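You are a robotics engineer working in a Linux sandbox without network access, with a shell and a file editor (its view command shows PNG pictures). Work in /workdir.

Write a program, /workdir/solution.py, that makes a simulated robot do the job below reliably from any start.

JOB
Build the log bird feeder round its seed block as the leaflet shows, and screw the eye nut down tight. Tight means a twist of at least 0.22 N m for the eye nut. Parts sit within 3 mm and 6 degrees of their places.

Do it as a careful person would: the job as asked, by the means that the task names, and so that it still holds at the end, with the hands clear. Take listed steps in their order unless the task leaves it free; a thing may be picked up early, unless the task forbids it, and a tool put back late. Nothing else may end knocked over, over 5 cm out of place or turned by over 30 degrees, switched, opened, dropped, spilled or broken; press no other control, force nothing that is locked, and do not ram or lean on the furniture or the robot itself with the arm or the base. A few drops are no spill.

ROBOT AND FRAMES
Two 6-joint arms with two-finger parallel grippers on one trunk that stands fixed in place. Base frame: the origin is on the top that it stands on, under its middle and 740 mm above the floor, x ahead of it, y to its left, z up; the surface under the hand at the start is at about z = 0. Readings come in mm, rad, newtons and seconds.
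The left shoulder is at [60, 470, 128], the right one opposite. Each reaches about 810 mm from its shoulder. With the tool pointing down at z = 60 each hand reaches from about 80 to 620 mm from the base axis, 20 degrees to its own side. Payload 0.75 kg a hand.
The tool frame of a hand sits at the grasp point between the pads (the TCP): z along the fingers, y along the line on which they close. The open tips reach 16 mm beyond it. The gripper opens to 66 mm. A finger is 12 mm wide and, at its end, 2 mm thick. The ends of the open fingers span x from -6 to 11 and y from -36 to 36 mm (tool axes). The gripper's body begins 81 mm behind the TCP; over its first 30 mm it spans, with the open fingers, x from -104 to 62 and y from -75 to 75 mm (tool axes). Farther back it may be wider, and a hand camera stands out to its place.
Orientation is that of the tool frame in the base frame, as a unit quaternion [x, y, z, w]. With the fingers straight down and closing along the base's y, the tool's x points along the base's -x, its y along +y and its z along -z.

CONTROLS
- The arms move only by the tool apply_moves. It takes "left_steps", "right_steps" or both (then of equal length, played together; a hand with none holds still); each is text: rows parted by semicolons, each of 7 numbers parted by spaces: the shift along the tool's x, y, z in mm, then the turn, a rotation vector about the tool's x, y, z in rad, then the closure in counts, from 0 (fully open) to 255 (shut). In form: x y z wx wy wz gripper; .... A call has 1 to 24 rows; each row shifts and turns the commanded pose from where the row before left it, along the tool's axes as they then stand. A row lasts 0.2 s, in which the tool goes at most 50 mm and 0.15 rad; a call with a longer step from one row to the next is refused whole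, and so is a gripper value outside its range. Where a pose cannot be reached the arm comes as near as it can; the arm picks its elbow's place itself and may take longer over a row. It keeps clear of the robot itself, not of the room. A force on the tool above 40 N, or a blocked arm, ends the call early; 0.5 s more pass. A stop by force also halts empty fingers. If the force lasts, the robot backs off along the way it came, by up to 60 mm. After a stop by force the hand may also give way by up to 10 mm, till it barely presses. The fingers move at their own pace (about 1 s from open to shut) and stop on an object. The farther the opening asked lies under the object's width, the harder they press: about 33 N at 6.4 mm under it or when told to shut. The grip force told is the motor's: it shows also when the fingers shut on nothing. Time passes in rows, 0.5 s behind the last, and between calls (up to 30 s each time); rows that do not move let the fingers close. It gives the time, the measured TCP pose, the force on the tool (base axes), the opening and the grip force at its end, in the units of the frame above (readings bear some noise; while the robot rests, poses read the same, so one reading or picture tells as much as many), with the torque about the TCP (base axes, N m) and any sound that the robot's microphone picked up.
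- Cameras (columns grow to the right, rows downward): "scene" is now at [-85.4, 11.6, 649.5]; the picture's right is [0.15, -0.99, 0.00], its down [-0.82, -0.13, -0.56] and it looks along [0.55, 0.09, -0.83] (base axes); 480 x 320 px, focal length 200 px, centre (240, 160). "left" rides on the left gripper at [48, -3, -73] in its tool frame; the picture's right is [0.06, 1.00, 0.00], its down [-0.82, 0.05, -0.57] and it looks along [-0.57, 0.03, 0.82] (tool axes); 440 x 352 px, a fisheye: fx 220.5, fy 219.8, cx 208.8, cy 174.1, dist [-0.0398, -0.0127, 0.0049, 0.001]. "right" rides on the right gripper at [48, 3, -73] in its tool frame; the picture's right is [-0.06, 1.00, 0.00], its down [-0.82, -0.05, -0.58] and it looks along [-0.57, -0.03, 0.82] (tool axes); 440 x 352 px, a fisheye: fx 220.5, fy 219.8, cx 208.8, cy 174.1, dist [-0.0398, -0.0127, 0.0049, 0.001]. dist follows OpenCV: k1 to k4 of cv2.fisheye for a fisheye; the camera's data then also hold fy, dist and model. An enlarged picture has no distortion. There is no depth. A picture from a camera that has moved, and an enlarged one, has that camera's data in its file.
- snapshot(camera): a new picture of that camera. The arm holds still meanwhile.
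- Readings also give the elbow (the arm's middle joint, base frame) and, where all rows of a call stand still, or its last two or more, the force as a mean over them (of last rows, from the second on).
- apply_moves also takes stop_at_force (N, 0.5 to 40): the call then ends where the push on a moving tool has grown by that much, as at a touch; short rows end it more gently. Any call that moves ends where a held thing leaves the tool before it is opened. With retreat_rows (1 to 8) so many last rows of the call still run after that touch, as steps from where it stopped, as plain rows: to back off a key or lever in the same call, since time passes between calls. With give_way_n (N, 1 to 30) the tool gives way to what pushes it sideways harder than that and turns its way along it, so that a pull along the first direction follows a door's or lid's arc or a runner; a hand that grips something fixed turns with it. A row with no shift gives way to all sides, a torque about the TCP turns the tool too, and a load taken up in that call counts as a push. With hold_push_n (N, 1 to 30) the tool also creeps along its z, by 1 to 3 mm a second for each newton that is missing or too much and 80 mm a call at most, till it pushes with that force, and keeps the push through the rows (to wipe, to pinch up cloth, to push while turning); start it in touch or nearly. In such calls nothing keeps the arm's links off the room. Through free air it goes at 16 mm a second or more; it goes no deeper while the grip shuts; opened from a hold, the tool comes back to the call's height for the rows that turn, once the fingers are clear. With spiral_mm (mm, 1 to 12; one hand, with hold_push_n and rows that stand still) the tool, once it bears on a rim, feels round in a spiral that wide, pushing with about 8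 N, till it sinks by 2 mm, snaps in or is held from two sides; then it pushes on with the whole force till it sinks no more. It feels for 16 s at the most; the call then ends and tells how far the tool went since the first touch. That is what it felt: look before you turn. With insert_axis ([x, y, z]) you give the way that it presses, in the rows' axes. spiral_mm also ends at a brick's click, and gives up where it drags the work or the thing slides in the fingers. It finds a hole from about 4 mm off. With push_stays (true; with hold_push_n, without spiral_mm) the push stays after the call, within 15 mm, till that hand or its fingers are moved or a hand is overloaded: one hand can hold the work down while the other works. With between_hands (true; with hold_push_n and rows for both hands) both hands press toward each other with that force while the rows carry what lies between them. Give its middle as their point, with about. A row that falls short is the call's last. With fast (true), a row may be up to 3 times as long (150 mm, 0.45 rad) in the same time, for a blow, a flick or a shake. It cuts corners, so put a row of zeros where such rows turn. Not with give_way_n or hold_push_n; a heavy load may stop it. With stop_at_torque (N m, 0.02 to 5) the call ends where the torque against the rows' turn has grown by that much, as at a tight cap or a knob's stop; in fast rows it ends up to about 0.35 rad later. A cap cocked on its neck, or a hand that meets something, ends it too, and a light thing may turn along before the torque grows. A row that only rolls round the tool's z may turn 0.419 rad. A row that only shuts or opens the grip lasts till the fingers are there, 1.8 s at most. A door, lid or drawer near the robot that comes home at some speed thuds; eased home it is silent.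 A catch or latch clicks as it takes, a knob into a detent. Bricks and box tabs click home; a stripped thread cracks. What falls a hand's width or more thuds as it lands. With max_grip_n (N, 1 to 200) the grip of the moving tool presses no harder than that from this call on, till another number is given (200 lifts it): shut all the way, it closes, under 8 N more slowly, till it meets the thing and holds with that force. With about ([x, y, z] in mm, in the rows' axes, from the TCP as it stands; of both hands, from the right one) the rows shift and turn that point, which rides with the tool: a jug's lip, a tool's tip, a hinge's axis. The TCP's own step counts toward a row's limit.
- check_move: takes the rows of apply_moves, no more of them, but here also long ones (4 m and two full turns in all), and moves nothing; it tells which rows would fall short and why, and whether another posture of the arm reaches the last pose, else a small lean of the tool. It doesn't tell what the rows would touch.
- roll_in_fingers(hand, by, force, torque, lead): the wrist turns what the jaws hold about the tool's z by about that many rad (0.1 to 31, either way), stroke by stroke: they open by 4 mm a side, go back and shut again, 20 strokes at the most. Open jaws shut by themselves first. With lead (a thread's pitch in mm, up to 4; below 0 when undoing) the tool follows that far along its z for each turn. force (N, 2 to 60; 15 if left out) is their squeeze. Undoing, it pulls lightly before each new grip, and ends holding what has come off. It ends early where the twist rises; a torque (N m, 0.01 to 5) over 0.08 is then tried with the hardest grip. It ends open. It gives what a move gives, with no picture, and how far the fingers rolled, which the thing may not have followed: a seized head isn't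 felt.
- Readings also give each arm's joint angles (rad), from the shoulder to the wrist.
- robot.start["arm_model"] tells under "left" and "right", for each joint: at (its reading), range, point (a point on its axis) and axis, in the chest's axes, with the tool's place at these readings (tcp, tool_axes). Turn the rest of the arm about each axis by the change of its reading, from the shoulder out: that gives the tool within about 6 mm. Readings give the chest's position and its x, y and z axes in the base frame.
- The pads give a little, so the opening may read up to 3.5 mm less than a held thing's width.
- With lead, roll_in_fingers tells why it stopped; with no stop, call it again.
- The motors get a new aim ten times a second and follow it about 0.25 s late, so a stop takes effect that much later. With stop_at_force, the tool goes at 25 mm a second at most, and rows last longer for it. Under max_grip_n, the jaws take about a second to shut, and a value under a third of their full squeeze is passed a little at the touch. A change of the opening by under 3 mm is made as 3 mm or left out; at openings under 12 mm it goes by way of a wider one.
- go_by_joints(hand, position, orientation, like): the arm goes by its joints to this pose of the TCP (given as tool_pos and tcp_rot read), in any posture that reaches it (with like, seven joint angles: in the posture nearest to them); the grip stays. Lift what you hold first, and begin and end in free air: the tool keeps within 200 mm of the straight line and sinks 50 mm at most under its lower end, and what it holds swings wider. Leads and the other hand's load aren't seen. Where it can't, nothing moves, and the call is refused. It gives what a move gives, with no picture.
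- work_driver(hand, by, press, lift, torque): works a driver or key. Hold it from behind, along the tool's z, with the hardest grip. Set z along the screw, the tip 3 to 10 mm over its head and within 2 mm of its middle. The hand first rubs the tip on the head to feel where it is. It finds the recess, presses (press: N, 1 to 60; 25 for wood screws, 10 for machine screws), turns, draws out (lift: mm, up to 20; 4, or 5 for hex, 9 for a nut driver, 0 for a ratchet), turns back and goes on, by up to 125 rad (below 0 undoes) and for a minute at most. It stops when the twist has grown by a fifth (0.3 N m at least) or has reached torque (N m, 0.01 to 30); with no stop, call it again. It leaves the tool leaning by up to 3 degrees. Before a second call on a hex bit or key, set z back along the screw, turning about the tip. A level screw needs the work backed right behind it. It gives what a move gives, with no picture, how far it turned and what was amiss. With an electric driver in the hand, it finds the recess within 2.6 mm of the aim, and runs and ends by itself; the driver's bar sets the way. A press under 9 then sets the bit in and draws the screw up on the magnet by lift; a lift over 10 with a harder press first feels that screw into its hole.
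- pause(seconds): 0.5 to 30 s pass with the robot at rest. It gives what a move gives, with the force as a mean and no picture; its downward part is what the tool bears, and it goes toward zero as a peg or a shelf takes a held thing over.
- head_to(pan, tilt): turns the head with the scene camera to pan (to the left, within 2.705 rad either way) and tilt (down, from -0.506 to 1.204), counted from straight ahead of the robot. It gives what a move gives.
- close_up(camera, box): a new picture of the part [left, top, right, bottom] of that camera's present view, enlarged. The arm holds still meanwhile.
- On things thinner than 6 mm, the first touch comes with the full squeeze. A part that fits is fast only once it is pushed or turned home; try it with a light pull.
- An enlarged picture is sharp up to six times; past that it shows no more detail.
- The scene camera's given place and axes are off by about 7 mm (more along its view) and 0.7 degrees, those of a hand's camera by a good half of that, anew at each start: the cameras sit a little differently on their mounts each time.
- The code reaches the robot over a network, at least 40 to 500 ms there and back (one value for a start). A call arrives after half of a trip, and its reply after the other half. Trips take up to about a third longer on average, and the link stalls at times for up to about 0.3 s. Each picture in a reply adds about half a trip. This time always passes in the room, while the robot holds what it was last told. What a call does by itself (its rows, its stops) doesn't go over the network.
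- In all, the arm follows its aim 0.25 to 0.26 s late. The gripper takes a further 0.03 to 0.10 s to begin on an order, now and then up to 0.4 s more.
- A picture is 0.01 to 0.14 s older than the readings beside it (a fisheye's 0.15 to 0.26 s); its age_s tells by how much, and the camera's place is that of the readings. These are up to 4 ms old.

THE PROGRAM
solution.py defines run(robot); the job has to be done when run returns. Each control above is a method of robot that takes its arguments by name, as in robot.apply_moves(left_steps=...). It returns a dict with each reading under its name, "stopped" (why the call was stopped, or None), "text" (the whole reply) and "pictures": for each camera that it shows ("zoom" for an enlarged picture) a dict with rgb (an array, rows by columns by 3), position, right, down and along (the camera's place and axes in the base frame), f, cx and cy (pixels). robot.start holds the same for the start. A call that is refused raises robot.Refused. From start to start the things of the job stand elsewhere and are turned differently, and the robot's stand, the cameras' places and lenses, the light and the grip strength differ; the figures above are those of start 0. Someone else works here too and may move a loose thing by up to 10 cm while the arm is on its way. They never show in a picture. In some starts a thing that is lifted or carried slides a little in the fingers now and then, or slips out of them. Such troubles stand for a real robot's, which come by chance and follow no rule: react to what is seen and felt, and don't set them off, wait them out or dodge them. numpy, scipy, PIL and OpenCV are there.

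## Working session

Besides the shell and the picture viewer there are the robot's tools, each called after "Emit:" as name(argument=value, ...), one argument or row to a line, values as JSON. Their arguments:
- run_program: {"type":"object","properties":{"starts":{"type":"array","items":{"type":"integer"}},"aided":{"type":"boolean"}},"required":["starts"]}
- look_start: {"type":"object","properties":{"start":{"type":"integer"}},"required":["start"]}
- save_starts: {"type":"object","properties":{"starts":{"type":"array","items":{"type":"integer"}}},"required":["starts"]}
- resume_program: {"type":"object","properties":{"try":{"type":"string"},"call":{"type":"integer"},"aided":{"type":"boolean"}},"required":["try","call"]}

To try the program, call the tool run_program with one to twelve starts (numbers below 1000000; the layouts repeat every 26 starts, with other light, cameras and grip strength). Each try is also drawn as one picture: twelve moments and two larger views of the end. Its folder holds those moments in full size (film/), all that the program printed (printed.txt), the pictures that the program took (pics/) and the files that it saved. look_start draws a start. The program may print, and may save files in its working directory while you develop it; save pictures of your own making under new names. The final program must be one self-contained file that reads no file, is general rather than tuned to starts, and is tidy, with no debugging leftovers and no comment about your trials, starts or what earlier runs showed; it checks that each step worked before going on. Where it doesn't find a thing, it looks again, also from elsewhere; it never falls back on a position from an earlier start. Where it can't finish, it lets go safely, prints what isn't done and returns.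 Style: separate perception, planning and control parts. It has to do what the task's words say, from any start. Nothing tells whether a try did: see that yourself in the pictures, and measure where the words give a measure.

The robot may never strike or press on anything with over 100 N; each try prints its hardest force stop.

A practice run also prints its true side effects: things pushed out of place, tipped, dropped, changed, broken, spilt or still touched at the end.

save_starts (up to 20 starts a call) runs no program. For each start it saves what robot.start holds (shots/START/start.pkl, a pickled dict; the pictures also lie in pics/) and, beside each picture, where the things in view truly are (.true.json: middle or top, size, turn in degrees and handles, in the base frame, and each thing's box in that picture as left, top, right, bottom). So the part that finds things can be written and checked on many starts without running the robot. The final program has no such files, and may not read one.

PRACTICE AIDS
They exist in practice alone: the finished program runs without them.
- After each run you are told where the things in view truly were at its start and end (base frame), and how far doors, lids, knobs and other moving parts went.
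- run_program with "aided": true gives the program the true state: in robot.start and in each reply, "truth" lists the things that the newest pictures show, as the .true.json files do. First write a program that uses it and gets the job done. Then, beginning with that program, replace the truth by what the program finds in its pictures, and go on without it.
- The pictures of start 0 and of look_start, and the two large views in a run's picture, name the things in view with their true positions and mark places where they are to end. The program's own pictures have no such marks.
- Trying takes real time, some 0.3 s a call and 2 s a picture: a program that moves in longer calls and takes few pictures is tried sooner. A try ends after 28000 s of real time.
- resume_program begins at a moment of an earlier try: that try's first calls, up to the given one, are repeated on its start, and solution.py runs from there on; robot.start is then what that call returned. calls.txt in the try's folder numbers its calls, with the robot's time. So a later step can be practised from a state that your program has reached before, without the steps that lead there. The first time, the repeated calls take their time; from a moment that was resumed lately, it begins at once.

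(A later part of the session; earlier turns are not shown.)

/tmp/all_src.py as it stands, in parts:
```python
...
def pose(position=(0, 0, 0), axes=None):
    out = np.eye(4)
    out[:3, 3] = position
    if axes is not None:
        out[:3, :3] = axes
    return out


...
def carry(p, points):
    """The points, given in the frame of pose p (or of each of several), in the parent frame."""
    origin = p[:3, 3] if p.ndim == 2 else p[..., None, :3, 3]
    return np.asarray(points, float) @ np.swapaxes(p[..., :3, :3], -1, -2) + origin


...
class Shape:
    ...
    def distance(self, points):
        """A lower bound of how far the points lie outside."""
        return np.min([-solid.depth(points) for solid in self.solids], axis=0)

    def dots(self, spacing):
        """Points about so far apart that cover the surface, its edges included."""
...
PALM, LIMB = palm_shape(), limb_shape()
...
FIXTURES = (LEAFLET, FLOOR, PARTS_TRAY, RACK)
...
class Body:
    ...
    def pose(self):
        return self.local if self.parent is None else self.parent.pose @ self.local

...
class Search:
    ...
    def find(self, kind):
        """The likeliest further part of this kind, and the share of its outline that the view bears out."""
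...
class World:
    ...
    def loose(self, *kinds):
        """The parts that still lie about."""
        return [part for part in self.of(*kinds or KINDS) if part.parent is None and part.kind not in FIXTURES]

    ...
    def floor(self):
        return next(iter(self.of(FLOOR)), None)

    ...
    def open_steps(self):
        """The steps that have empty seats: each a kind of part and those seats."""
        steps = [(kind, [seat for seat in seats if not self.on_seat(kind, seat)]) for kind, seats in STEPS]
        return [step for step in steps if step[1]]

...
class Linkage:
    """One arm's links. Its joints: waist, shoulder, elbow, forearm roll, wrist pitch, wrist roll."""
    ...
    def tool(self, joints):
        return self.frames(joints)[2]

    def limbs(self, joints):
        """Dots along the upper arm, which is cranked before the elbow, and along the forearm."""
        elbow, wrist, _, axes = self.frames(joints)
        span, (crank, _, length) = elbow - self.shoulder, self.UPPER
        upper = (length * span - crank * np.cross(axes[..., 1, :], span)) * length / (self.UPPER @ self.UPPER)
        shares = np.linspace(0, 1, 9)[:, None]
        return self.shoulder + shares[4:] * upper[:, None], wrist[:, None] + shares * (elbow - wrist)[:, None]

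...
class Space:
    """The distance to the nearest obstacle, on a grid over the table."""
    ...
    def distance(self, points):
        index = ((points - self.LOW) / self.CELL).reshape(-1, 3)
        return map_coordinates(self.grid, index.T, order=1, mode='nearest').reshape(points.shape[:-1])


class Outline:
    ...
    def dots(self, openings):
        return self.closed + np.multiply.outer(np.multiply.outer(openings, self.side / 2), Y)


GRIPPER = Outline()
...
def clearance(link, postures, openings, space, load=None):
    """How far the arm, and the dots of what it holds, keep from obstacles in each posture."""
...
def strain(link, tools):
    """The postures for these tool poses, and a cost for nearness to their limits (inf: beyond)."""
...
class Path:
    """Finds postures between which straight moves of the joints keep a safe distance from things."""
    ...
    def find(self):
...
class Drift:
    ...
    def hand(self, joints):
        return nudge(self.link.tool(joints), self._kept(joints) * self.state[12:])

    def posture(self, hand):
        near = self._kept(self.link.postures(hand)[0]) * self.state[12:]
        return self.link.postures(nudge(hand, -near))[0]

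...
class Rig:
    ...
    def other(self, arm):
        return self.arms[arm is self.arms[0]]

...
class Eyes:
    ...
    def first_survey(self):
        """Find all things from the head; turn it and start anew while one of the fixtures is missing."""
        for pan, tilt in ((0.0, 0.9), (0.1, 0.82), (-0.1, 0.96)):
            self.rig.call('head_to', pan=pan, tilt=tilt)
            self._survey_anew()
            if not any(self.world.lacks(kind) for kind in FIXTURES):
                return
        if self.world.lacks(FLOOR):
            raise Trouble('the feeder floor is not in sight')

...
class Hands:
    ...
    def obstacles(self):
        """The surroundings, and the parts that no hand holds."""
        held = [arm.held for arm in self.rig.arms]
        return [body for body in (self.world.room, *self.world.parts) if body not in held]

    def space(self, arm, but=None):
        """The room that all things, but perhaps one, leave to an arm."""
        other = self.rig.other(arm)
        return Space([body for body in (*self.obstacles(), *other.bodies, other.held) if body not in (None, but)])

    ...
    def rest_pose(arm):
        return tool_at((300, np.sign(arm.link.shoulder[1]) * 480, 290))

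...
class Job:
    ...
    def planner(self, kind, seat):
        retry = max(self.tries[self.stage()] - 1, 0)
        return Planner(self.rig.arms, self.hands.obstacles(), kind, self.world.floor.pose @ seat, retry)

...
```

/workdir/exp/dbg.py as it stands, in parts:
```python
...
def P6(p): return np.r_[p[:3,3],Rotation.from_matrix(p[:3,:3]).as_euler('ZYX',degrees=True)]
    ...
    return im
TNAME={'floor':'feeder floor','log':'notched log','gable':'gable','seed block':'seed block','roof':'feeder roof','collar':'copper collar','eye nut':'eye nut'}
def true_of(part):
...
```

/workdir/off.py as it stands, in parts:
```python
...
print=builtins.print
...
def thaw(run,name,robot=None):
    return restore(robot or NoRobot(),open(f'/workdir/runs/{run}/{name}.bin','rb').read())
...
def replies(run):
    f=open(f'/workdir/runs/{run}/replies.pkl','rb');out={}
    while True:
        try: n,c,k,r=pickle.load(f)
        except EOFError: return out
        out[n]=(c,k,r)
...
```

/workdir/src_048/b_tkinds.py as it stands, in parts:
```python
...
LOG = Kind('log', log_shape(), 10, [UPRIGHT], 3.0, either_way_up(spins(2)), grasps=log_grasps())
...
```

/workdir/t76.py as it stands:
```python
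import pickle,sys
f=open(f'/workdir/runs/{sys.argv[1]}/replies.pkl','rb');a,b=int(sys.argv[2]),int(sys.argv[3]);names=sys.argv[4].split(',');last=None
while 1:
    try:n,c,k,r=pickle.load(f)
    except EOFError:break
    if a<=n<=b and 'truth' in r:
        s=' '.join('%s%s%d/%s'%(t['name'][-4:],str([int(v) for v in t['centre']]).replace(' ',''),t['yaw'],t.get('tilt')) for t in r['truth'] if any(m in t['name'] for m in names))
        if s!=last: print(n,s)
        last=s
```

View /tmp/m.png

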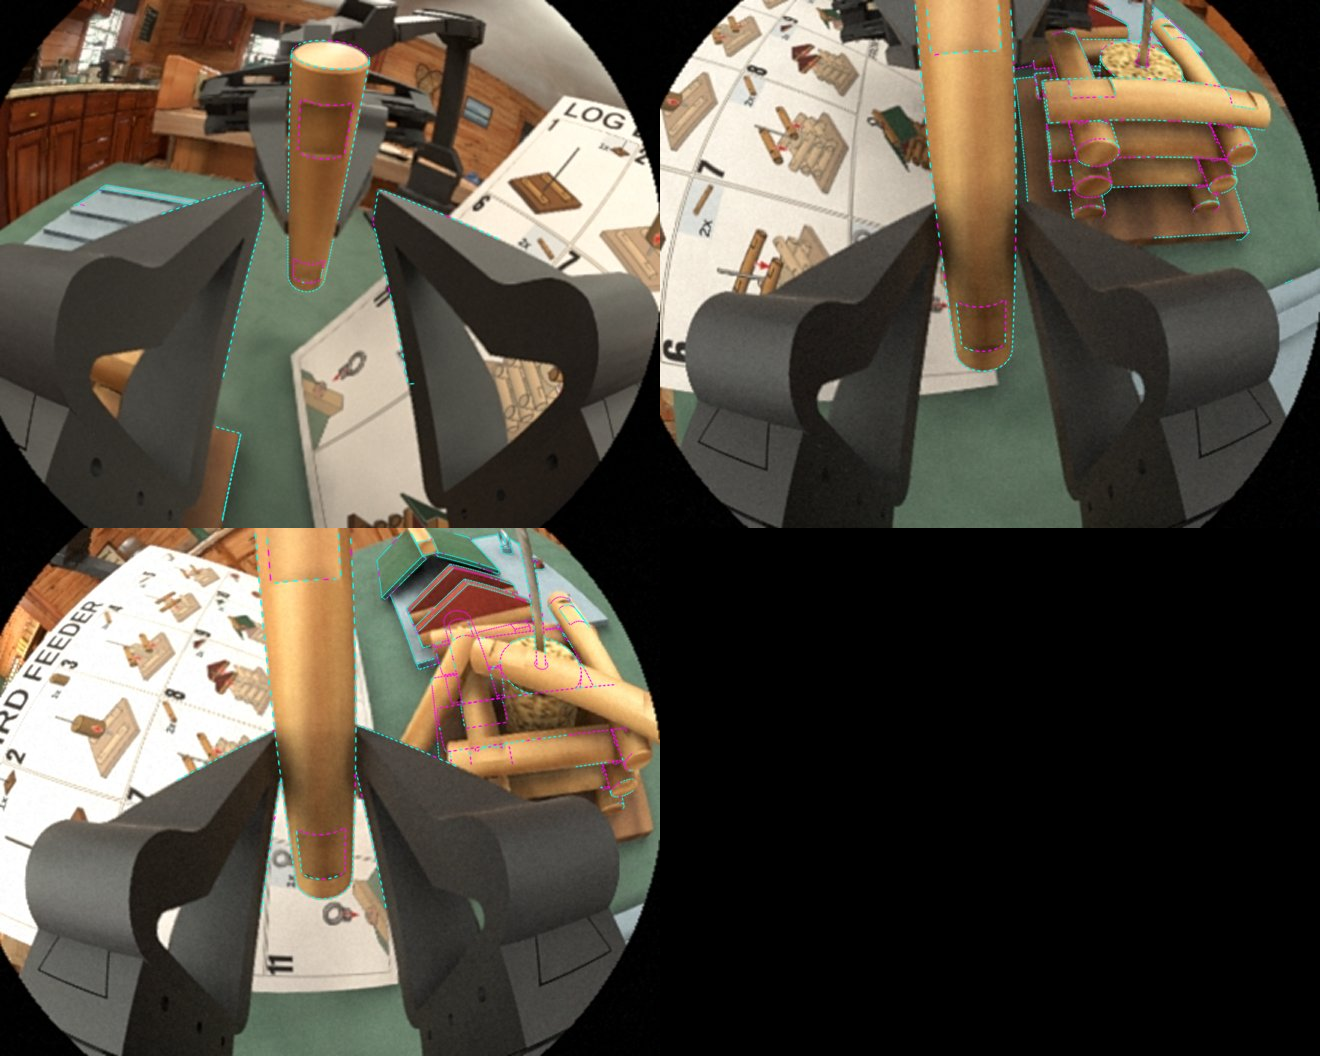

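```bash
cd /workdir && sed -n 1,180p src/g_planning.py; sed -n 120,160p exp/dbg.py; cat off.py | head -40
```

```text
# ======================================================================================
# Planning: free space, grasps and paths
# ======================================================================================

class Space:
    """The distance to the nearest obstacle, on a grid over the table."""

    CELL, FAR = 4.0, 68.0
    LOW, SIZE = np.array([40.0, -820.0, -8.0]), np.array([196, 411, 113])

    def __init__(self, bodies):
        heights = self.LOW[2] + self.CELL * np.arange(self.SIZE[2])
        self.grid = np.empty(self.SIZE, np.float32)
        self.grid[:] = np.minimum(heights, self.FAR)
        for body in bodies:
            if body.stamp is None or max(apart(body.pose, body.stamp[0])) > 0.3:
                body.stamp = body.pose, [self._patch(solid, body.pose) for solid in body.shape.solids]
            for cells, distances in body.stamp[1]:
                np.minimum(self.grid[cells], distances, out=self.grid[cells])

    def _patch(self, solid, where):
        corners = (carry(where, solid.corners) - self.LOW) / self.CELL
        first = np.clip(corners.min(axis=0) - self.FAR / self.CELL, 0, self.SIZE).astype(int)
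        last = np.clip(corners.max(axis=0) + self.FAR / self.CELL + 2, 0, self.SIZE).astype(int)
        cells = tuple(slice(a, b) for a, b in zip(first, last))
        x, y, z = (np.float32(low + self.CELL * index) for low, index in zip(self.LOW, np.ogrid[cells]))
        distances = np.full(last - first, -np.inf, np.float32)
        for a, b, c, d in np.float32(solid.planes @ inverse(where)):
            np.maximum(distances, (a * x + b * y) + (c * z + d), out=distances)
        return cells, distances

    def distance(self, points):
        index = ((points - self.LOW) / self.CELL).reshape(-1, 3)
        return map_coordinates(self.grid, index.T, order=1, mode='nearest').reshape(points.shape[:-1])


class Outline:
    """The gripper as dots, each with the margin that it has to keep."""

    def __init__(self):
        pieces = [(TIPS[side], 5.0, side) for side in TIPS] + [(ROOTS[side], 12.0, side) for side in ROOTS]
        rows = [(*dot, side, 0.3 * (spacing - 5))
                for shape, spacing, side in [*pieces, (PALM, 18.0, 0)] for dot in shape.dots(spacing)]
        rows = np.array(rows)
        self.closed, self.side = rows[:, :3], rows[:, 3]
        self.margins = rows[:, 4] + 0.04 * np.maximum(-self.closed[:, 2], 0)

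    def dots(self, openings):
        return self.closed + np.multiply.outer(np.multiply.outer(openings, self.side / 2), Y)


GRIPPER = Outline()
CAMERA_AXIS = unit((-0.57, 0.0, 0.82))


def gripper_bodies(hand, opening):
    """The fingertips, the fingers' roots and the palm of a hand."""
    fingers = [Body(shift(y=side * opening / 2), shapes[side], hand) for shapes in (TIPS, ROOTS) for side in (-1, 1)]
    return [*fingers, Body(np.eye(4), PALM, hand)]


def limb_bodies(link, posture):
    joints = (link.shoulder, *link.frames(posture)[:2])
    return [Body(pose(a, axes_from(b - a, np.cross(b - a, Z) + 1e-3)), LIMB) for a, b in zip(joints, joints[1:])]


def clearance(link, postures, openings, space, load=None):
    """How far the arm, and the dots of what it holds, keep from obstacles in each posture."""
    tools, (upper_arm, forearm) = link.tool(postures), link.limbs(postures)
    gaps = [space.distance(carry(tools, GRIPPER.dots(openings))) - GRIPPER.margins,
            2 * (space.distance(upper_arm) - 44), 2 * (space.distance(forearm) - 45)]
    if load is not None:
        gaps.append(space.distance(carry(tools, load)))
    return np.hstack(gaps).min(axis=1)


def limits(link):
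    """The range of each joint that moves keep to; the wrist stays bent, clear of its dead point."""
    low, high = link.low + 0.06, link.high - 0.06
    low[4], high[4] = 0.2, 1.85
    return low, high


def strain(link, tools):
    """The postures for these tool poses, and a cost for nearness to their limits (inf: beyond)."""
    postures, stretch = link.postures(tools)
    low, high = limits(link)
    room = np.minimum(postures - low, high - postures).min(axis=-1)
    cost = np.maximum(stretch - 565, 0) ** 2 / 500 + np.maximum(0.25 - room, 0) ** 2 * 40
    return postures, np.where((stretch < 600) & (room > 0), cost, np.inf)


def jumps(postures):
    """Whether a joint leaps between postures for poses that are near each other, as it does at the end of its range."""
    return np.abs(np.diff(postures, axis=0)).max(axis=(0, -1), initial=0) > 1.2


def crowding(gap):
    """A cost for passing so near to something."""
    return np.where(gap > 1, np.maximum(7 - np.minimum(gap, 7), 0) ** 2 / 8, np.inf)


def blindness(tools):
    """A cost for a hand camera that looks past the table."""
    return np.maximum(np.arccos(np.clip(-tools[..., 2, :3] @ CAMERA_AXIS, -1, 1)) / DEG - 50, 0) ** 2 / 900


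def stance_costs(link, stations, openings, space):
    """The cost of having the tool at all of several stations (stations x choices x 4 x 4)."""
    postures, cost = strain(link, stations)
    cost = cost.max(axis=0)
    cost[jumps(postures)] = np.inf
    openings = np.broadcast_to(openings, cost.shape)
    gap = np.full(len(cost), np.inf)
    for at_station in postures:
        live = np.flatnonzero(np.isfinite(cost) & (gap > 1))
        for chunk in np.array_split(live, len(live) // 500 + 1):
            gap[chunk] = np.minimum(gap[chunk], clearance(link, at_station[chunk], openings[chunk], space))
    return cost + crowding(gap)


class Path:
    """Finds postures between which straight moves of the joints keep a safe distance from things."""

    WEIGHTS = np.array([3, 3, 2, 0.7, 1, 0.3])
    SAFE = 20.0

    def __init__(self, link, start, goal, opening, space, load=None):
        self.link, self.ends, self.setting = link, np.array([start, goal]), (opening, space, load)
        self.end_gaps, self.end_places = clearance(link, self.ends, *self.setting), link.tool(self.ends)[:, :3, 3]
        low, high = limits(link)
        self.low, self.high = np.minimum(low, self.ends.min(axis=0)), np.maximum(high, self.ends.max(axis=0))
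        self.longest = max(603, *link.postures(link.tool(self.ends))[1] + 0.1)

    def advance(self, a, b):
        """The last safe posture on the way from a to b. Near its ends the path may be as close as they are."""
        postures = np.linspace(a, b, int(np.abs((b - a) * self.WEIGHTS).max() / 0.05) + 2)
        away = np.linalg.norm(self.link.tool(postures)[:, None, :3, 3] - self.end_places, axis=2)
        least = (self.end_gaps - 1 + 0.2 * np.maximum(away - 25, 0)).min(axis=1)
        safe = clearance(self.link, postures, *self.setting) >= np.minimum(least, self.SAFE)
        safe &= np.all((postures >= self.low - 1e-6) & (postures <= self.high + 1e-6), axis=1)
        safe &= self.link.postures(self.link.tool(postures))[1] < self.longest
        return b if safe.all() else postures[max(np.argmin(safe) - 2, 0)]

    def free(self, *corners):
        return all(self.advance(a, b) is b for a, b in zip(corners, corners[1:]))

    def find(self):
        start, goal = self.ends
        retreats = ((0, 0), (30, 0), (70, 0), (130, 0), (30, 40), (110, 50))
        stops = [[self.link.postures(shift(z=up) @ self.link.tool(end) @ shift(z=-back))[0] for up, back in retreats]
                 for end in self.ends]
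        stops = [[stop for stop in near_end if self.free(end, stop)] for end, near_end in zip(self.ends, stops)]
        ways = [[start, a, b, goal] for a, b in itertools.product(*stops)]
        for way in sorted(ways, key=lambda way: np.linalg.norm(np.diff(way, axis=0) * self.WEIGHTS, axis=1).sum()):
            if self.free(*way):
                return way
        way = self._explore()
        return way and self._shorten(way)

    def _explore(self):
        """Grow a tree of ways from each end toward random postures, till the two meet."""
        random = np.random.default_rng(0)
        trees = [[[end]] for end in self.ends]
        span = np.array([0.25, 0.5, 0.5, 0.7, 0.6, 0.7])

        def grow(tree, target):
            way = min(tree, key=lambda way: np.linalg.norm((way[-1] - target) * self.WEIGHTS))
            tree.append([*way, self.advance(way[-1], target)])
            return tree[-1]

        for k in range(1500):
            middle = self.ends[0] + random.uniform(-0.1, 1.1) * (self.ends[1] - self.ends[0])
            one = grow(trees[k % 2], np.clip(middle + span * random.normal(size=6) * 0.6, self.low, self.high))
            other = grow(trees[1 - k % 2], one[-1])
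            if other[-1] is one[-1]:
                return (one + other[::-1])[::1 - 2 * (k % 2)]
        return None

    def _shorten(self, way):
    class P(pickle.Pickler):
        def persistent_id(s,o): return ids.get(id(o))
    f=io.BytesIO();P(f).dump((J,extra,{k:DBG[k] for k in ('n','calls','t','floor')}));return zlib.compress(f.getvalue(),1)
def restore(robot,blob=None):
    names=_names();names['robot']=robot;names['none']=None
    class U(pickle.Unpickler):
        def persistent_load(s,k): return names[k]
    J,extra,d=U(io.BytesIO(zlib.decompress(blob or base64.b64decode(CHECKPOINT)))).load();DBG.update(d);DBG['job']=J
    if not hasattr(J.world,'room'): J.world.room=surroundings(J.world.table)
    for a in J.rig.arms: a.drift.__dict__.setdefault('misses',0)
    return J,extra
def checkpoint(J):
    if J.world.floor: open('cp_%d.bin'%DBG['calls'],'wb').write(freeze(J,None))
    log('CP',DBG['calls'],'stage',J.stage(),'try',J.tries[J.stage()],'t',round(DBG['t']),'real',round(time.time()-DBG['t0']))
    if DBG.get('stop') and DBG['stop'](J): raise SystemExit
wrap(Job,'advance',checkpoint)
def run(robot):
    if 'CHECKPOINT' in globals(): job=restore(robot)[0];job.tries[job.stage()]-=1
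    else: job=Job(robot)
    DBG['job']=job
    try: job.work()
    except SystemExit: pass
    except Exception: log(traceback.format_exc());builtins.print(traceback.format_exc()[-600:])
    try: job.finish()
    except Exception: log(traceback.format_exc());builtins.print(traceback.format_exc()[-600:])
    print('t',round(DBG['t']),'real',round(time.time()-DBG['t0']))
"""offline loader with the debug layer: from off import *"""
import glob,os,json,sys
_src=''.join(open(f).read() for f in sorted(glob.glob('/workdir/'+os.environ.get('SRC','src')+'/*.py')))+'\n'+open('/workdir/exp/dbg.py').read()
open('/tmp/all_src.py','w').write(_src)
os.makedirs('/tmp/off',exist_ok=True);os.chdir('/tmp/off')
exec(compile(_src,'/tmp/all_src.py','exec'))
import builtins
print=builtins.print
def log(*a):
    if not QUIET: builtins.print(*a)
QUIET=os.environ.get("QUIET")
class NoRobot:
    class Refused(Exception): pass
def thaw(run,name,robot=None):
    return restore(robot or NoRobot(),open(f'/workdir/runs/{run}/{name}.bin','rb').read())
def grid(ims,cols,out='/workdir/m.png'):
    h=max(i.shape[0] for i in ims);w=max(i.shape[1] for i in ims)
    M=np.zeros((h*((len(ims)+cols-1)//cols),w*cols,3),np.uint8)
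    for k,i in enumerate(ims): M[k//cols*h:k//cols*h+i.shape[0],k%cols*w:k%cols*w+i.shape[1]]=i
    cv2.imwrite(out,M)
def load_pic(path):
    d=json.load(open(path.replace('.png','.json')))
    d={k:(np.array(v) if isinstance(v,list) else v) for k,v in d.items()}
    d['rgb']=cv2.imread(path)[:,:,::-1].copy()
    return d
def replies(run):
    f=open(f'/workdir/runs/{run}/replies.pkl','rb');out={}
    while True:
        try: n,c,k,r=pickle.load(f)
        except EOFError: return out
        out[n]=(c,k,r)
class Replay(NoRobot):
    """serves the recorded replies after call n"""
    def __init__(s,run,n=0):
        s.run,s.n,s.R=run,n,replies(run)
        pics=sorted((int(os.path.basename(p).split('_')[0]),p) for p in glob.glob(f'/workdir/runs/{run}/pics/*.png'))
        calls=[n for n,(c,k,r) in s.R.items() if c in('snapshot','close_up')]
        s.P=dict(zip(calls,[p for n,p in pics if n]))
    def __getattr__(s,name):
        if name.startswith('_'): raise AttributeError(name)
```

```bash
cd /workdir && cat > t81.py <<'E'
from off import *
run='048_start188'
J,_=thaw(run,'cp_389');R=replies(run)
arm=J.rig.arms[0];H=J.hands
def who(arm,q,op):
    out=[]
    for b in [*H.obstacles(),*J.rig.other(arm).bodies,J.rig.other(arm).held]:
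        if b is None: continue
        sp=Space([b]);t=arm.link.tool(q)
        d=sp.distance(carry(t,GRIPPER.dots(op)));k=np.argmin(d-GRIPPER.margins)
        ua,fa=arm.link.limbs(q[None])
        out.append((round(float(d[k]),1),round(float((d-GRIPPER.margins)[k]),1),getattr(getattr(b,'kind',None),'name','body'),GRIPPER.dots(op)[k].round().tolist(),round(float(sp.distance(fa).min()))))
    return sorted(out)[:3]
for n in (384,385,387,390,391,392,393):
    if n in R and 'left_joint angles' in R[n][2]:
        q=np.array(R[n][2]['left_joint angles'])[Linkage.REAL]
        print(n,R[n][0],P6(arm.drift.hand(q)),who(arm,q,31.8))
q=np.array(R[391][2]['left_joint angles'])[Linkage.REAL]
P=Path(arm.link,q,arm.drift.posture(H.rest_pose(arm)),31.8,H.space(arm));w=P.find()
for a,b in zip(w,w[1:]):
    Q=np.linspace(a,b,12);print(P6(arm.link.tool(b)),clearance(arm.link,Q,31.8,H.space(arm)))
print([ (s.corners.min(0).round(),s.corners.max(0).round()) for s in PALM.solids])
print(P6(J.world.floor.pose))
for n in (389,396,404):
    print(n,[(t['name'][-4:],t['centre'],t.get('tilt')) for t in R[n][2]['truth'] if t['name'] in('notched log','feeder floor')])
E
python3 t81.py
```

```text
384 apply_moves [362.5  36.6 139.5  29.1 -76.7  57.7] [(5.7, -1.9, 'log', [-17.0, -62.0, -93.0], 68), (12.3, 2.7, 'body', [-108.0, -24.0, -142.0], 68), (12.3, 2.7, 'body', [-108.0, -24.0, -142.0], 68)]
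387 apply_moves [362.3  33.4 146.3  33.  -75.9  53.3] [(9.9, 2.2, 'log', [-17.0, -62.0, -93.0], 68), (13.3, 6.3, 'seed block', [-17.0, -76.0, -77.0], 68), (14.0, 6.3, 'floor', [-108.0, -24.0, -95.0], 68)]
390 apply_moves [361.8  50.9 142.6  33.9 -75.8  52.2] [(5.9, -2.1, 'log', [-17.0, -76.0, -102.0], 68), (11.9, 2.4, 'body', [-108.0, -24.0, -142.0], 68), (11.9, 2.4, 'body', [-108.0, -24.0, -142.0], 68)]
391 apply_moves [360.6  67.1 140.2  35.3 -76.1  50.3] [(4.5, -3.1, 'log', [-17.0, -62.0, -93.0], 68), (9.0, -0.5, 'body', [-108.0, -24.0, -142.0], 68), (9.0, -0.5, 'body', [-108.0, -24.0, -142.0], 68)]
392 apply_moves [ 323.2  354.5  242.9  177.2  -12.8 -153.8] [(68.0, 55.5, 'body', [-35.0, -35.0, -215.0], 68), (68.0, 55.5, 'body', [-35.0, -35.0, -215.0], 68), (68.0, 55.5, 'body', [-35.0, -35.0, -215.0], 68)]
393 apply_moves [ 298.5  479.6  290.8 -179.9    0.1 -179.7] [(68.0, 55.5, 'body', [-35.0, -35.0, -215.0], 68), (68.0, 55.5, 'body', [-35.0, -35.0, -215.0], 68), (68.0, 55.5, 'body', [-35.0, -35.0, -215.0], 68)]
[360.1  67.4 139.9  35.1 -76.2  50.5] [-3.1 -3.1 -3.1 -3.1 -3.1 -3.1 -3.1 -3.1 -3.1 -3.1 -3.1 -3.1]
[ 300.  480.  290. -180.    0.  180.] [-3.1  5.2 13.2 38.1 46.  46.  46.  46.  46.  46.  46.  46. ]
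[ 300.  480.  290. -180.    0.  180.] [46. 46. 46. 46. 46. 46. 46. 46. 46. 46. 46. 46.]
[(array([ -17.,  -76., -102.]), array([ 23.,  76., -77.])), (array([ -35.,  -30., -142.]), array([ 20.,  30., -98.])), (array([-108.,  -24., -142.]), array([-34.,  24., -95.])), (array([ -35.,  -35., -215.]), array([  35.,   35., -140.])), (array([ 20.,  -9., -97.]), array([ 62.,   9., -74.]))]
[463.3  78.1   0.4  82.4   0.1  -0.1]
389 [('loor', [454.0, 80.0, 103.0], 0), (' log', [498.0, 74.0, 83.0], 0), (' log', [448.0, 36.0, 99.0], 0), (' log', [459.0, 124.0, 67.0], 180), (' log', [409.0, 85.0, 83.0], 0), (' log', [448.0, 35.0, 67.0], 0), (' log', [408.0, 86.0, 51.0], 0), (' log', [498.0, 74.0, 51.0], 0), (' log', [458.0, 125.0, 35.0], 180), (' log', [448.0, 36.0, 35.0], 0), (' log', [347.0, -24.0, 139.0], 57)]
396 [('loor', [454.0, 80.0, 103.0], 0), (' log', [497.0, 75.0, 86.0], 3), (' log', [466.0, 47.0, 102.0], 10), (' log', [459.0, 132.0, 71.0], 126), (' log', [375.0, 100.0, 49.0], 74), (' log', [447.0, 36.0, 67.0], 0), (' log', [408.0, 87.0, 51.0], 0), (' log', [497.0, 74.0, 51.0], 0), (' log', [458.0, 125.0, 35.0], 180), (' log', [448.0, 36.0, 35.0], 0), (' log', [277.0, -479.0, 284.0], 1)]
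404 [('loor', [454.0, 80.0, 103.0], 0), (' log', [497.0, 75.0, 86.0], 3), (' log', [466.0, 47.0, 102.0], 10), (' log', [459.0, 132.0, 71.0], 126), (' log', [375.0, 100.0, 49.0], 74), (' log', [447.0, 36.0, 67.0], 0), (' log', [408.0, 87.0, 51.0], 0), (' log', [497.0, 74.0, 51.0], 0), (' log', [458.0, 125.0, 35.0], 180), (' log', [448.0, 36.0, 35.0], 0), (' log', [354.0, 2.0, 175.0], 70)]
```

```bash
cd /workdir && sed -n 76,150p runs/048_start196/log.txt | grep -v -E 'misfit|^rack|^loor' | cut -c1-210 | head -50; python3 t76.py 048_start196 420 429 "notched log" 2>&1 | tail -3 | cut -c1-600
```

```text
    dip 10.5 moved [-0.   0.5 -0.8]
  L29 c165 r share 0.74/1354 0.55/209 hand [-0.3  0.3 -0.2  0.1 -0.1  0.1] tgt [ 2.2  0.9  0.3 -0.3  0.8  0.7] fl [2.4 0.1 0.3] Terr [29.2  5.4 -2.7] yaw -1 tilt 1/10  BEST [ 0.3 -0.4  1.5 -0.6  1.2 -0. ] 0.55 
    judged log True 0.55 0.32 [-0.8 -0.3  0.3 -0.8 -0.1  0.4] SEAT Terr [29.6  4.7 -3. ] yaw -1 tilt 0/10
CP 165 stage 13 try 1 t 268 real 465
check log
  L30 c168 r share 0.63/2543 0.28/382 hand [ 3.3 -0.5  0.2  0.  -0.3 -0.2] tgt [-10.8 -27.9  -4.  -67.2 -46.2  37.8] fl [0.9 1.7 0.9] Terr [ 2.1 -0.8  5. ] yaw 0 tilt 80/101  BEST [ 0.  -0.1 -0.2 -0.4 -0.2 -0.1
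    judged log False 0.56 17.90 [ 26.6 -18.1  -4.   32.1 -74.8  37.2] SEAT Terr [14.5 28.9  9. ] yaw -45 tilt 0/101
  L31 c171 r share 0.61/2923 0.20/467 hand [ 2.6  0.7  1.4  0.2 -0.4 -0. ] tgt [-0.9 -1.1  2.1 79.7 16.1  8.6] fl [-0.6 -0.1  0.2] Terr [14.  28.  11.1] yaw -39 tilt 81/101  BEST [-1.4  1.7  0.3  0.4 -0.7 -3.6]
    judged log False 0.24 16.35 [ 0.9 -0.6  2.1  0.6 81.3  8.4] SEAT Terr [14.4 28.9  9. ] yaw -45 tilt 0/101
  L32 c174 r share 0.63/2775 0.25/418 hand [ 0.2 -0.   0.1 -0.  -0.2  0. ] tgt [-12.7 -28.9  -3.3 -65.8 -45.8  38.7] fl [ 0.8  0.4 -0.1] Terr [ 1.  -0.4  5.8] yaw 1 tilt 78/101  BEST [-0.1 -0.5  0.2 -0.6  0.1  
    judged log False 0.55 17.81 [ 26.  -19.2  -3.2  31.3 -73.7  38.9] SEAT Terr [14.5 28.9  9. ] yaw -45 tilt 0/101
PRINT c174 Trouble: no hand can take the log
CP 174 stage 14 try 2 t 284 real 489
survey c 175
check log
  L33 c184 l share 0.79/2803 0.77/442 hand [ 0.4 -0.8  0.3  0.1 -0.1 -0. ] tgt [-0.3 -0.9 -0.  -1.6  0.3  0.1] fl [-0.4  0.  -0.1] Terr [-0.3 -0.9 -0. ] yaw 0 tilt 178/180  BEST [-0.   0.   0.   0.  -0.1  0. ] 
    judged log True 0.77 0.35 [ 0.9 -0.2 -0.  -0.6 -1.5  0.2] SEAT Terr [-0.4  0.  -0. ] yaw -0 tilt 180/180
explore log [438.5 -16.6  31. ] right [ 425.1  -48.7   85.6   80.7  -28.7 -179.3]
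  L34 c189 r share 0.72/5655 0.79/986 hand [ 1.3  2.1  0.8 -0.3 -0.2  0.1] tgt [ 3.7 -0.4 -2.6 -1.6 -0.2 -0.8] fl [-0.6 -0.6  0.2] Terr [ 0.4 -0.1  2.3] yaw 0 tilt 81/101  slide 0.00
  -> [(array([ 442.2,  -16.9,   28.4, -123. ,   -0. ,   80.9]), np.True_)]
make room log
take log cost 0.4 right [ 421.1 -140.    26.3  -90.1    0.3   -0.8] [ 421.2 -143.3   34.2   89.9   -0.3 -179.2] w 22.0
  L35 c192 r share 0.77/2275 0.97/487 hand [ 2.6  5.9  1.8  0.2 -0.3  0. ] tgt [ 4.  -0.4 -0.7 -0.2 -0.1 -5.7] fl [0. 0. 0.] Terr [ 0.4 -0.5 -0.3] yaw 0 tilt 1/0  slide 0.00
  grip right 18.4 20.2
put down [ 341.5 -251.2   10.9  -85.8    0.     0. ]
  L36 c212 r share 0.77/982 0.89/505 hand [ 1.5  6.6  0.4  0.2 -0.1  0.3] held [ 1.5  3.1 -1.9 -0.3  1.  -0.4] fl [0. 0. 0.] Terr [-0.3  0.7  1.3] yaw -0 tilt 1/1  BEST [ 0.1  0.   0.2  0.2 -0.4  0. ] 0.90 slid
  !! 213 apply_moves stopped in row 11 (right hand): the force on the tool passed its limit at 46 N (the readings are from after the stop); the commanded pose is now the measured one | stops so far: 1, the hard
PRINT c213 Trouble: the right arm was stopped: stopped in row 11 (right hand): the force on the tool passed its limit at 46 N (the readings are from after the stop); the commanded pose is now the measured one
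CP 213 stage 14 try 3 t 345 real 572
survey c 216
put down [ 358.4 -461.9   10.9   28.5    0.     0. ]
  L37 c224 r share 0.64/878 0.82/511 hand [-1.2  1.6  0.8  0.1 -0.1  0. ] held [-0.   0.  -0.1 -0.1  0.3  0. ] fl [0. 0. 0.] Terr [ 3.4 -4.4  2.3] yaw -0 tilt 2/3  BEST [-0.  0.  0. -0.  0.  0.] 0.82 slide 0.01
explore log [ 358.4 -461.9   10.9] right [ 354.6 -435.2   92.3  100.    15.   179.3]
  L38 c231 r share 0.86/1078 0.86/810 hand [ 0.   6.6 -1.   0.6  0.1  0.1] tgt [-0.6 -0.2 -0.4 35.9 19.6 -0.5] fl [0. 0. 0.] Terr [-1.7 -0.2 -0.1] yaw 0 tilt 41/29  slide 0.00
  -> [(array([ 357.8, -462.1,   10.5,   28.1,    0.3,   40.9]), np.True_)]
explore log [442.2 -16.9  28.4] right [ 430.8  -73.1   74.6   79.4  -43.8 -179.1]
  L39 c235 r share 0.83/5242 0.88/928 hand [ 1.1 -0.7 -0.6 -0.2 -0.2  0.3] tgt [ 0.5 -0.2 -1.6 -0.2  1.8  0.1] fl [-0.1  0.3 -0.1] Terr [-0.1 -1.4  0.7] yaw 0 tilt 80/101  slide 0.00
  -> [(array([ 442.7,  -17.2,   26.8, -122.9,   -1.1,   79.5]), np.True_)]
make room log
take log cost 0.7 right [ 508.9 -140.    26.3   89.8   -0.2   -1.5] [ 508.6 -138.9   34.9  -89.8   15.2 -178.5] w 22.0
  L40 c239 r share 0.79/2562 0.96/500 hand [-2.5 -3.4 -0.6 -0.5  0.6  0.1] tgt [ 0.1 -0.2 -0.2 -0.2  1.2 -0. ] fl [0.  0.2 0. ] Terr [-0.4 -1.4  0.1] yaw -0 tilt 0/0  slide 0.00
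  grip right 20.1 17.5
put down [ 452.5 -463.4   10.9 -137.5    0.     0. ]
  L41 c247 r share 0.81/739 0.86/514 hand [ 3.   2.8 -1.1  0.  -0.2 -0.3] held [-0.1 -3.   0.3  1.1  0.2  1.1] fl [0. 0. 0.] Terr [-0.6 -2.6 -0.6] yaw 0 tilt 1/1  BEST [-0.1  0.1 -0.1  0.3  0.3 -0.1] 0.86 slide
PRINT c250 Trouble: no hand can take the log
CP 250 stage 14 try 4 t 410 real 658
survey c 252
explore log [442.7 -17.2  26.8] right [ 430.1  -68.5   74.1   79.1  -44.3 -178.7]
  L42 c262 r share 0.83/5353 0.88/975 hand [ 1.3 -1.2  0.3 -0.1 -0.3  0.1] tgt [-0.2 -0.2 -0.1  0.1  0.2  0. ] fl [-0.2  0.2 -0.1] Terr [-0.1 -1.4  0.6] yaw 0 tilt 79/101  slide 0.00
  -> [(array([ 442.4,  -17.3,   26.7, -122.8,   -1.2,   79.3]), np.True_)]
421  log[598,-286,26]90/0  log[598,-134,26]90/0  log[554,-286,26]90/0  log[590,-474,11]-41/56  log[510,-286,26]90/0  log[464,-463,11]-136/56  log[466,-286,26]90/0  log[439,106,35]-168/180  log[443,-11,26]-123/101  log[360,-457,11]-152/29
```

```bash
cd /workdir && sed -n 1,77p src/b_tkinds.py; python3 calls.py 048_start196 209 215 | cut -c1-200; cat > t82.py <<'E'
from off import *
J,_=thaw('048_start196','cp_427');H=J.hands;w=J.world
log_=min(w.loose(LOG),key=lambda p:np.linalg.norm(p.position-(442,-17,27)));print(P6(log_.pose))
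seat=w.open_steps()[0][1][0]
P=J.planner(LOG,seat)
print(len(LOG.tools))
for arm in J.rig.arms:
    T=(log_.pose@LOG.alike[:,None]@LOG.tools).reshape(-1,4,4)
    q,c=strain(arm.link,T);ok=np.isfinite(c)&(T[:,2,2]<0)
    print(arm.side,ok.sum())
    for name,sp in (('all',P.space),('but',H.space(arm,log_))):
        g=clearance(arm.link,q[ok],34.,sp);k=np.argsort(-g)[:3]
        print(name,g[k],[ (P6(T[ok][i]),np.tile(LOG.costs,len(LOG.alike))[ok][i].round(1)) for i in k])
E
python3 t82.py
```

```text
# ======================================================================================
# The kinds of parts: where they belong, how they can lie, and how they can be held
# ======================================================================================

TIPS = {side: fingertip_shape(side) for side in (-1, 1)}
ROOTS = {side: finger_root_shape(side) for side in (-1, 1)}
PALM, LIMB = palm_shape(), limb_shape()
PAD_X = 3.3
FULL_OPENING = 66.0


def grasp(point, pitch, flip, depth, yaw=0.0, roll=0.0):
    """A tool pose that closes along y on a point, leaning toward +x by pitch.

    The fingertips reach depth beyond the point. With flip 0 the camera is on the upper side.
    """
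    return (shift(*point) @ turn(Z, yaw) @ turn(X, roll) @ turn(Y, 180 + pitch) @ turn(Z, flip)
            @ shift(x=-PAD_X, z=depth - TIP_Z))


class Kind:
    """What all parts of one kind share.

    count: how many there are; rests: the ways it can lie, and wobble: by how many degrees they
    may be off; alike: the turns that leave it looking the same; seated: those that its seat
    allows; grasps: rows of tool pose, width between the fingers and cost; squeeze: the grip force;
    mouth: the height at which the rod enters it; drop: from how high over its place it is let go;
    looks: the shape that it is recognised by; mix_ups: the turns that are hard to tell from afar;
    bar: the share of its outline that a picture has to bear out where it is expected.
    """

    def __init__(self, name, shape, count=1, rests=(), wobble=0.05, alike=(np.eye(4),), seated=None,
                 grasps=(), squeeze=20.0, mouth=None, drop=0.0, looks=None, mix_ups=(), bar=0.45):
        self.name, self.shape, self.count, self.wobble, self.squeeze = name, shape, count, wobble, squeeze
        self.mouth, self.drop, self.looks, self.mix_ups, self.bar = mouth, drop, looks or shape, mix_ups, bar
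        grounded = [shift(z=-carry(rest, shape.corners)[:, 2].min()) @ rest for rest in rests]
        self.rests = np.array(grounded or [np.eye(4)])
        self.alike = np.array(alike)
        self.lyings = (self.rests[:, None] @ self.alike).reshape(-1, 4, 4)
        self.seated = self.alike if seated is None else np.array(seated)
        self.tools, self.widths, self.costs = (np.array([row[k] for row in grasps]) for k in range(3))
        self.centre, self.size = (shape.low + shape.high) / 2, np.max(shape.high - shape.low)
        self.dots = shape.dots(np.clip(self.size / 14, 4, 10))


def spins(count):
    return [turn(Z, 360 * k / count) for k in range(count)]


def either_way_up(turns):
    return turns + [t @ turn(X, 180) for t in turns]


def log_grasps():
    return [(grasp((along, 0, 0), pitch, flip, depth, roll=roll), 22.0,
             (along / 32) ** 2 + (roll / 25) ** 2 + (pitch / 50) ** 2 + (9 - depth) / 4)
            for along in (0, 12, 22, 30, 60) for pitch in (-30, -15, 0, 15, 25, 32, 39, 46, 54)
            for roll in (-50, -40, -30, -20, -10, 0, 10, 20, 30, 40, 50) for flip in (0, 180) for depth in (5, 8)]


def gable_grasps():
    by_faces = [(grasp((along, 0, 25 - 0.2 * along), pitch, flip, 7), 12.0, (along / 20) ** 2 + (pitch / 50) ** 2)
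                for along in (0, 12, 24) for pitch in range(-60, 61, 6) for flip in (0, 180)]
    by_peak = [(grasp((0, 0, 19.5), pitch, flip, 3, roll=roll), 60.0, 4.0 + (pitch / 20) ** 2)
               for roll in (-90, -84, 84, 90) for pitch in range(-30, 31, 10) for flip in (0, 180)]
    return by_faces + by_peak


def seed_grasps():
    return [(grasp((0, 0, height), pitch, flip, depth), 54.0, ((pitch - 60) / 30) ** 2 + (9 - depth) / 4 + height / 40)
            for height in (0, 12, 24) for pitch in range(42, 91, 6) for flip in (0, 180) for depth in (5, 9)]


def roof_grasps():
    return [(grasp((along, 0, -10), pitch, flip, 6), 22.0, (along / 25) ** 2 + (pitch / 60) ** 2)
            for along in (0, 12, 24, 40) for pitch in range(24, 85, 6) for flip in (0, 180)]

209 apply r 6 [427.5, -148.1, 43.4] 18.4 F [ 1.  0. -8.] q   
210 apply r 7 [426.4, -149.7, 64.8] 18.4 F [ 1.  2. -7.] q   
211 apply r 10 [351.0, -254.0, 39.2] 18.4 F [10.  7. -3.] q   
212 snapshot right
213 apply r 11 [346.9, -253.0, 16.1] 18.4 F [-3. -2. -3.] q  stopped in row 11 (right hand): the force on the tool passed its limit 
214 apply r 7 [347.2, -253.2, 43.4] 18.4 F [ 1.  0. -9.] q   
215 go_by r 1 [347.3, -253.1, 43.5] 18.4 F [-7. -5.  0.] q   Traceback (most recent call last):
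  File "/workdir/t82.py", line 2, in <module>
    J,_=thaw('048_start196','cp_427');H=J.hands;w=J.world
        ~~~~^^^^^^^^^^^^^^^^^^^^^^^^^
  File "/workdir/off.py", line 15, in thaw
    return restore(robot or NoRobot(),open(f'/workdir/runs/{run}/{name}.bin','rb').read())
                                      ~~~~^^^^^^^^^^^^^^^^^^^^^^^^^^^^^^^^^^^^^^^^
FileNotFoundError: [Errno 2] No such file or directory: '/workdir/runs/048_start196/cp_427.bin'
```

```bash
cd /workdir && sed -i 's/cp_427/cp_410/' t82.py && python3 t82.py; python3 - <<'E'
import sys; sys.path.insert(0,'/workdir')
from off import *
J,_=thaw('048_start196','cp_213')
R=replies('048_start196');arm=J.rig.arms[1];H=J.hands
for p in J.world.parts:
    if p.kind in FIXTURES: print(p.kind.name,P6(p.pose))
q=np.array(R[213][2]['right_joint angles'])[Linkage.REAL];print(P6(arm.drift.hand(q)),P6(arm.held.pose),clearance(arm.link,q[None],20.,H.space(arm)))
print(R[213][2]['text'][:900])
E
grep -n "def leaflet_shape" -A12 src/b_shapes.py
```

```text
[ 442.3  -17.4   26.4 -123.1   -0.8   80.8]
1980
left 1708
all [-1.9 -3.2 -3.6] [(array([403.1, -63.7,  35.9,  46.9,  12.1, 138.1]), np.float64(7.2)), (array([442.4,  -6.9,  35.7,  56.9,   0.8, 149.2]), np.float64(5.1)), (array([ 447.2,   -2.3,   33.1, -123.1,   -0.8, -149.2]), np.float64(4.4))]
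but [-3.6 -3.8 -4.5] [(array([ 447.2,   -2.3,   33.1, -123.1,   -0.8, -149.2]), np.float64(4.4)), (array([ 446. ,   -1.4,   35.6, -123.1,   -0.8, -149.2]), np.float64(5.1)), (array([ 440.7,  -12.3,   33.2, -123.1,   -0.8, -149.2]), np.float64(4.2))]
right 1593
all [3.6 2.8 2.7] [(array([403.1, -67.2,  36.7,  56.9,   0.8, 149.2]), np.float64(8.5)), (array([402.1, -69.9,  35.7,  64.7, -12.1, 148.5]), np.float64(8.6)), (array([ 404.8,  -64. ,   37.1, -115.3,   12.1, -148.5]), np.float64(8.6))]
but [3.8 3.  2.9] [(array([403.1, -67.2,  36.7,  56.9,   0.8, 149.2]), np.float64(8.5)), (array([402.1, -69.9,  35.7,  64.7, -12.1, 148.5]), np.float64(8.6)), (array([ 404.8,  -64. ,   37.1, -115.3,   12.1, -148.5]), np.float64(8.6))]
log rack [ 508.9 -216.3    0.    -0.2    0.    -0. ]
floor [446.9  56.1   0.1 -78.    0.    0.1]
leaflet [304.8  -3.1   0.   -5.3  -0.    0. ]
tray [502.9 331.9   0.   -0.2   0.    0. ]
[ 345.5 -251.6   24.6   94.5    0.3  179.6] [ 342.6 -246.7   15.1  -85.1    0.3    0.1] [8.3]
t: 344.6
left_tool_pos: [295.2, 480.8, 295.6]
left_tcp_rot: [-0.003, 0.999, -0.031, 0.023]
left_contact_force: [2.8, 0.2, 4.1]
left_torque: [-0.06, 0.25, 0.0]
left_opening: 66.0
left_finger_force: 0.1
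left_joint angles: [-0.103, -0.41, 0.0, 1.752, 0.068, 1.761, -0.084]
left_elbow: [-4.9, 463.0, 427.0]
right_tool_pos: [346.9, -253.0, 16.1]
right_tcp_rot: [0.692, 0.722, -0.023, 0.003]
right_contact_force: [-3.3, -2.1, -3.0]
right_torque: [0.09, -0.26, 0.06]
right_opening: 18.4
right_finger_force: 19.0
right_joint angles: [0.654, 0.258, 0.0, 1.988, -0.016, 0.941, 2.19]
right_elbow: [166.1, -388.2, 402.8]
right joints allow a turn about the tool's z of: [0.873, -5.236]
chest position: [0.2, 0.0, 128.0]
chest axes: [[1.0, 0.0001, 0.0], [-0.0001, 1.0, 0.0], [0.0, 0.0, 1.0]]
head pan, tilt: [0.0, 0.902]
stops so far: 1, the hardest at 46 N
stopped in row 11 (right hand): the force on the tool p
125:def leaflet_shape():
126-    """The sheet leans back from its foot line, which runs along y through the origin."""
127-    section = [(0, 0), (-LEAF_THICK, 0), (-LEAF_BACK, LEAF_TOP), (-LEAF_BACK - LEAF_THICK, LEAF_TOP - 1)]
128-    rib = [(-LEAF_THICK, 0), (10 - LEAF_BASE, 0), np.multiply(section[-1], 0.85)]
129-    pieces = [extrude(section, 1, -LEAF_HALF, LEAF_HALF),
130-              block((-LEAF_BASE, -LEAF_HALF, 0), (-LEAF_THICK, LEAF_HALF, 2))]
131-    pieces += [extrude(rib, 1, side * LEAF_RIB - 2, side * LEAF_RIB + 2) for side in (-1, 1)]
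132-    return Shape([Solid(piece, PAPER) for piece in pieces], step=6.0)
133-
134-
135-def finger_sections(side):
136-    return [block((a, inner, z), (b, outer, z)) * (1, side, 1) for z, a, b, inner, outer in FINGER]
137-
```

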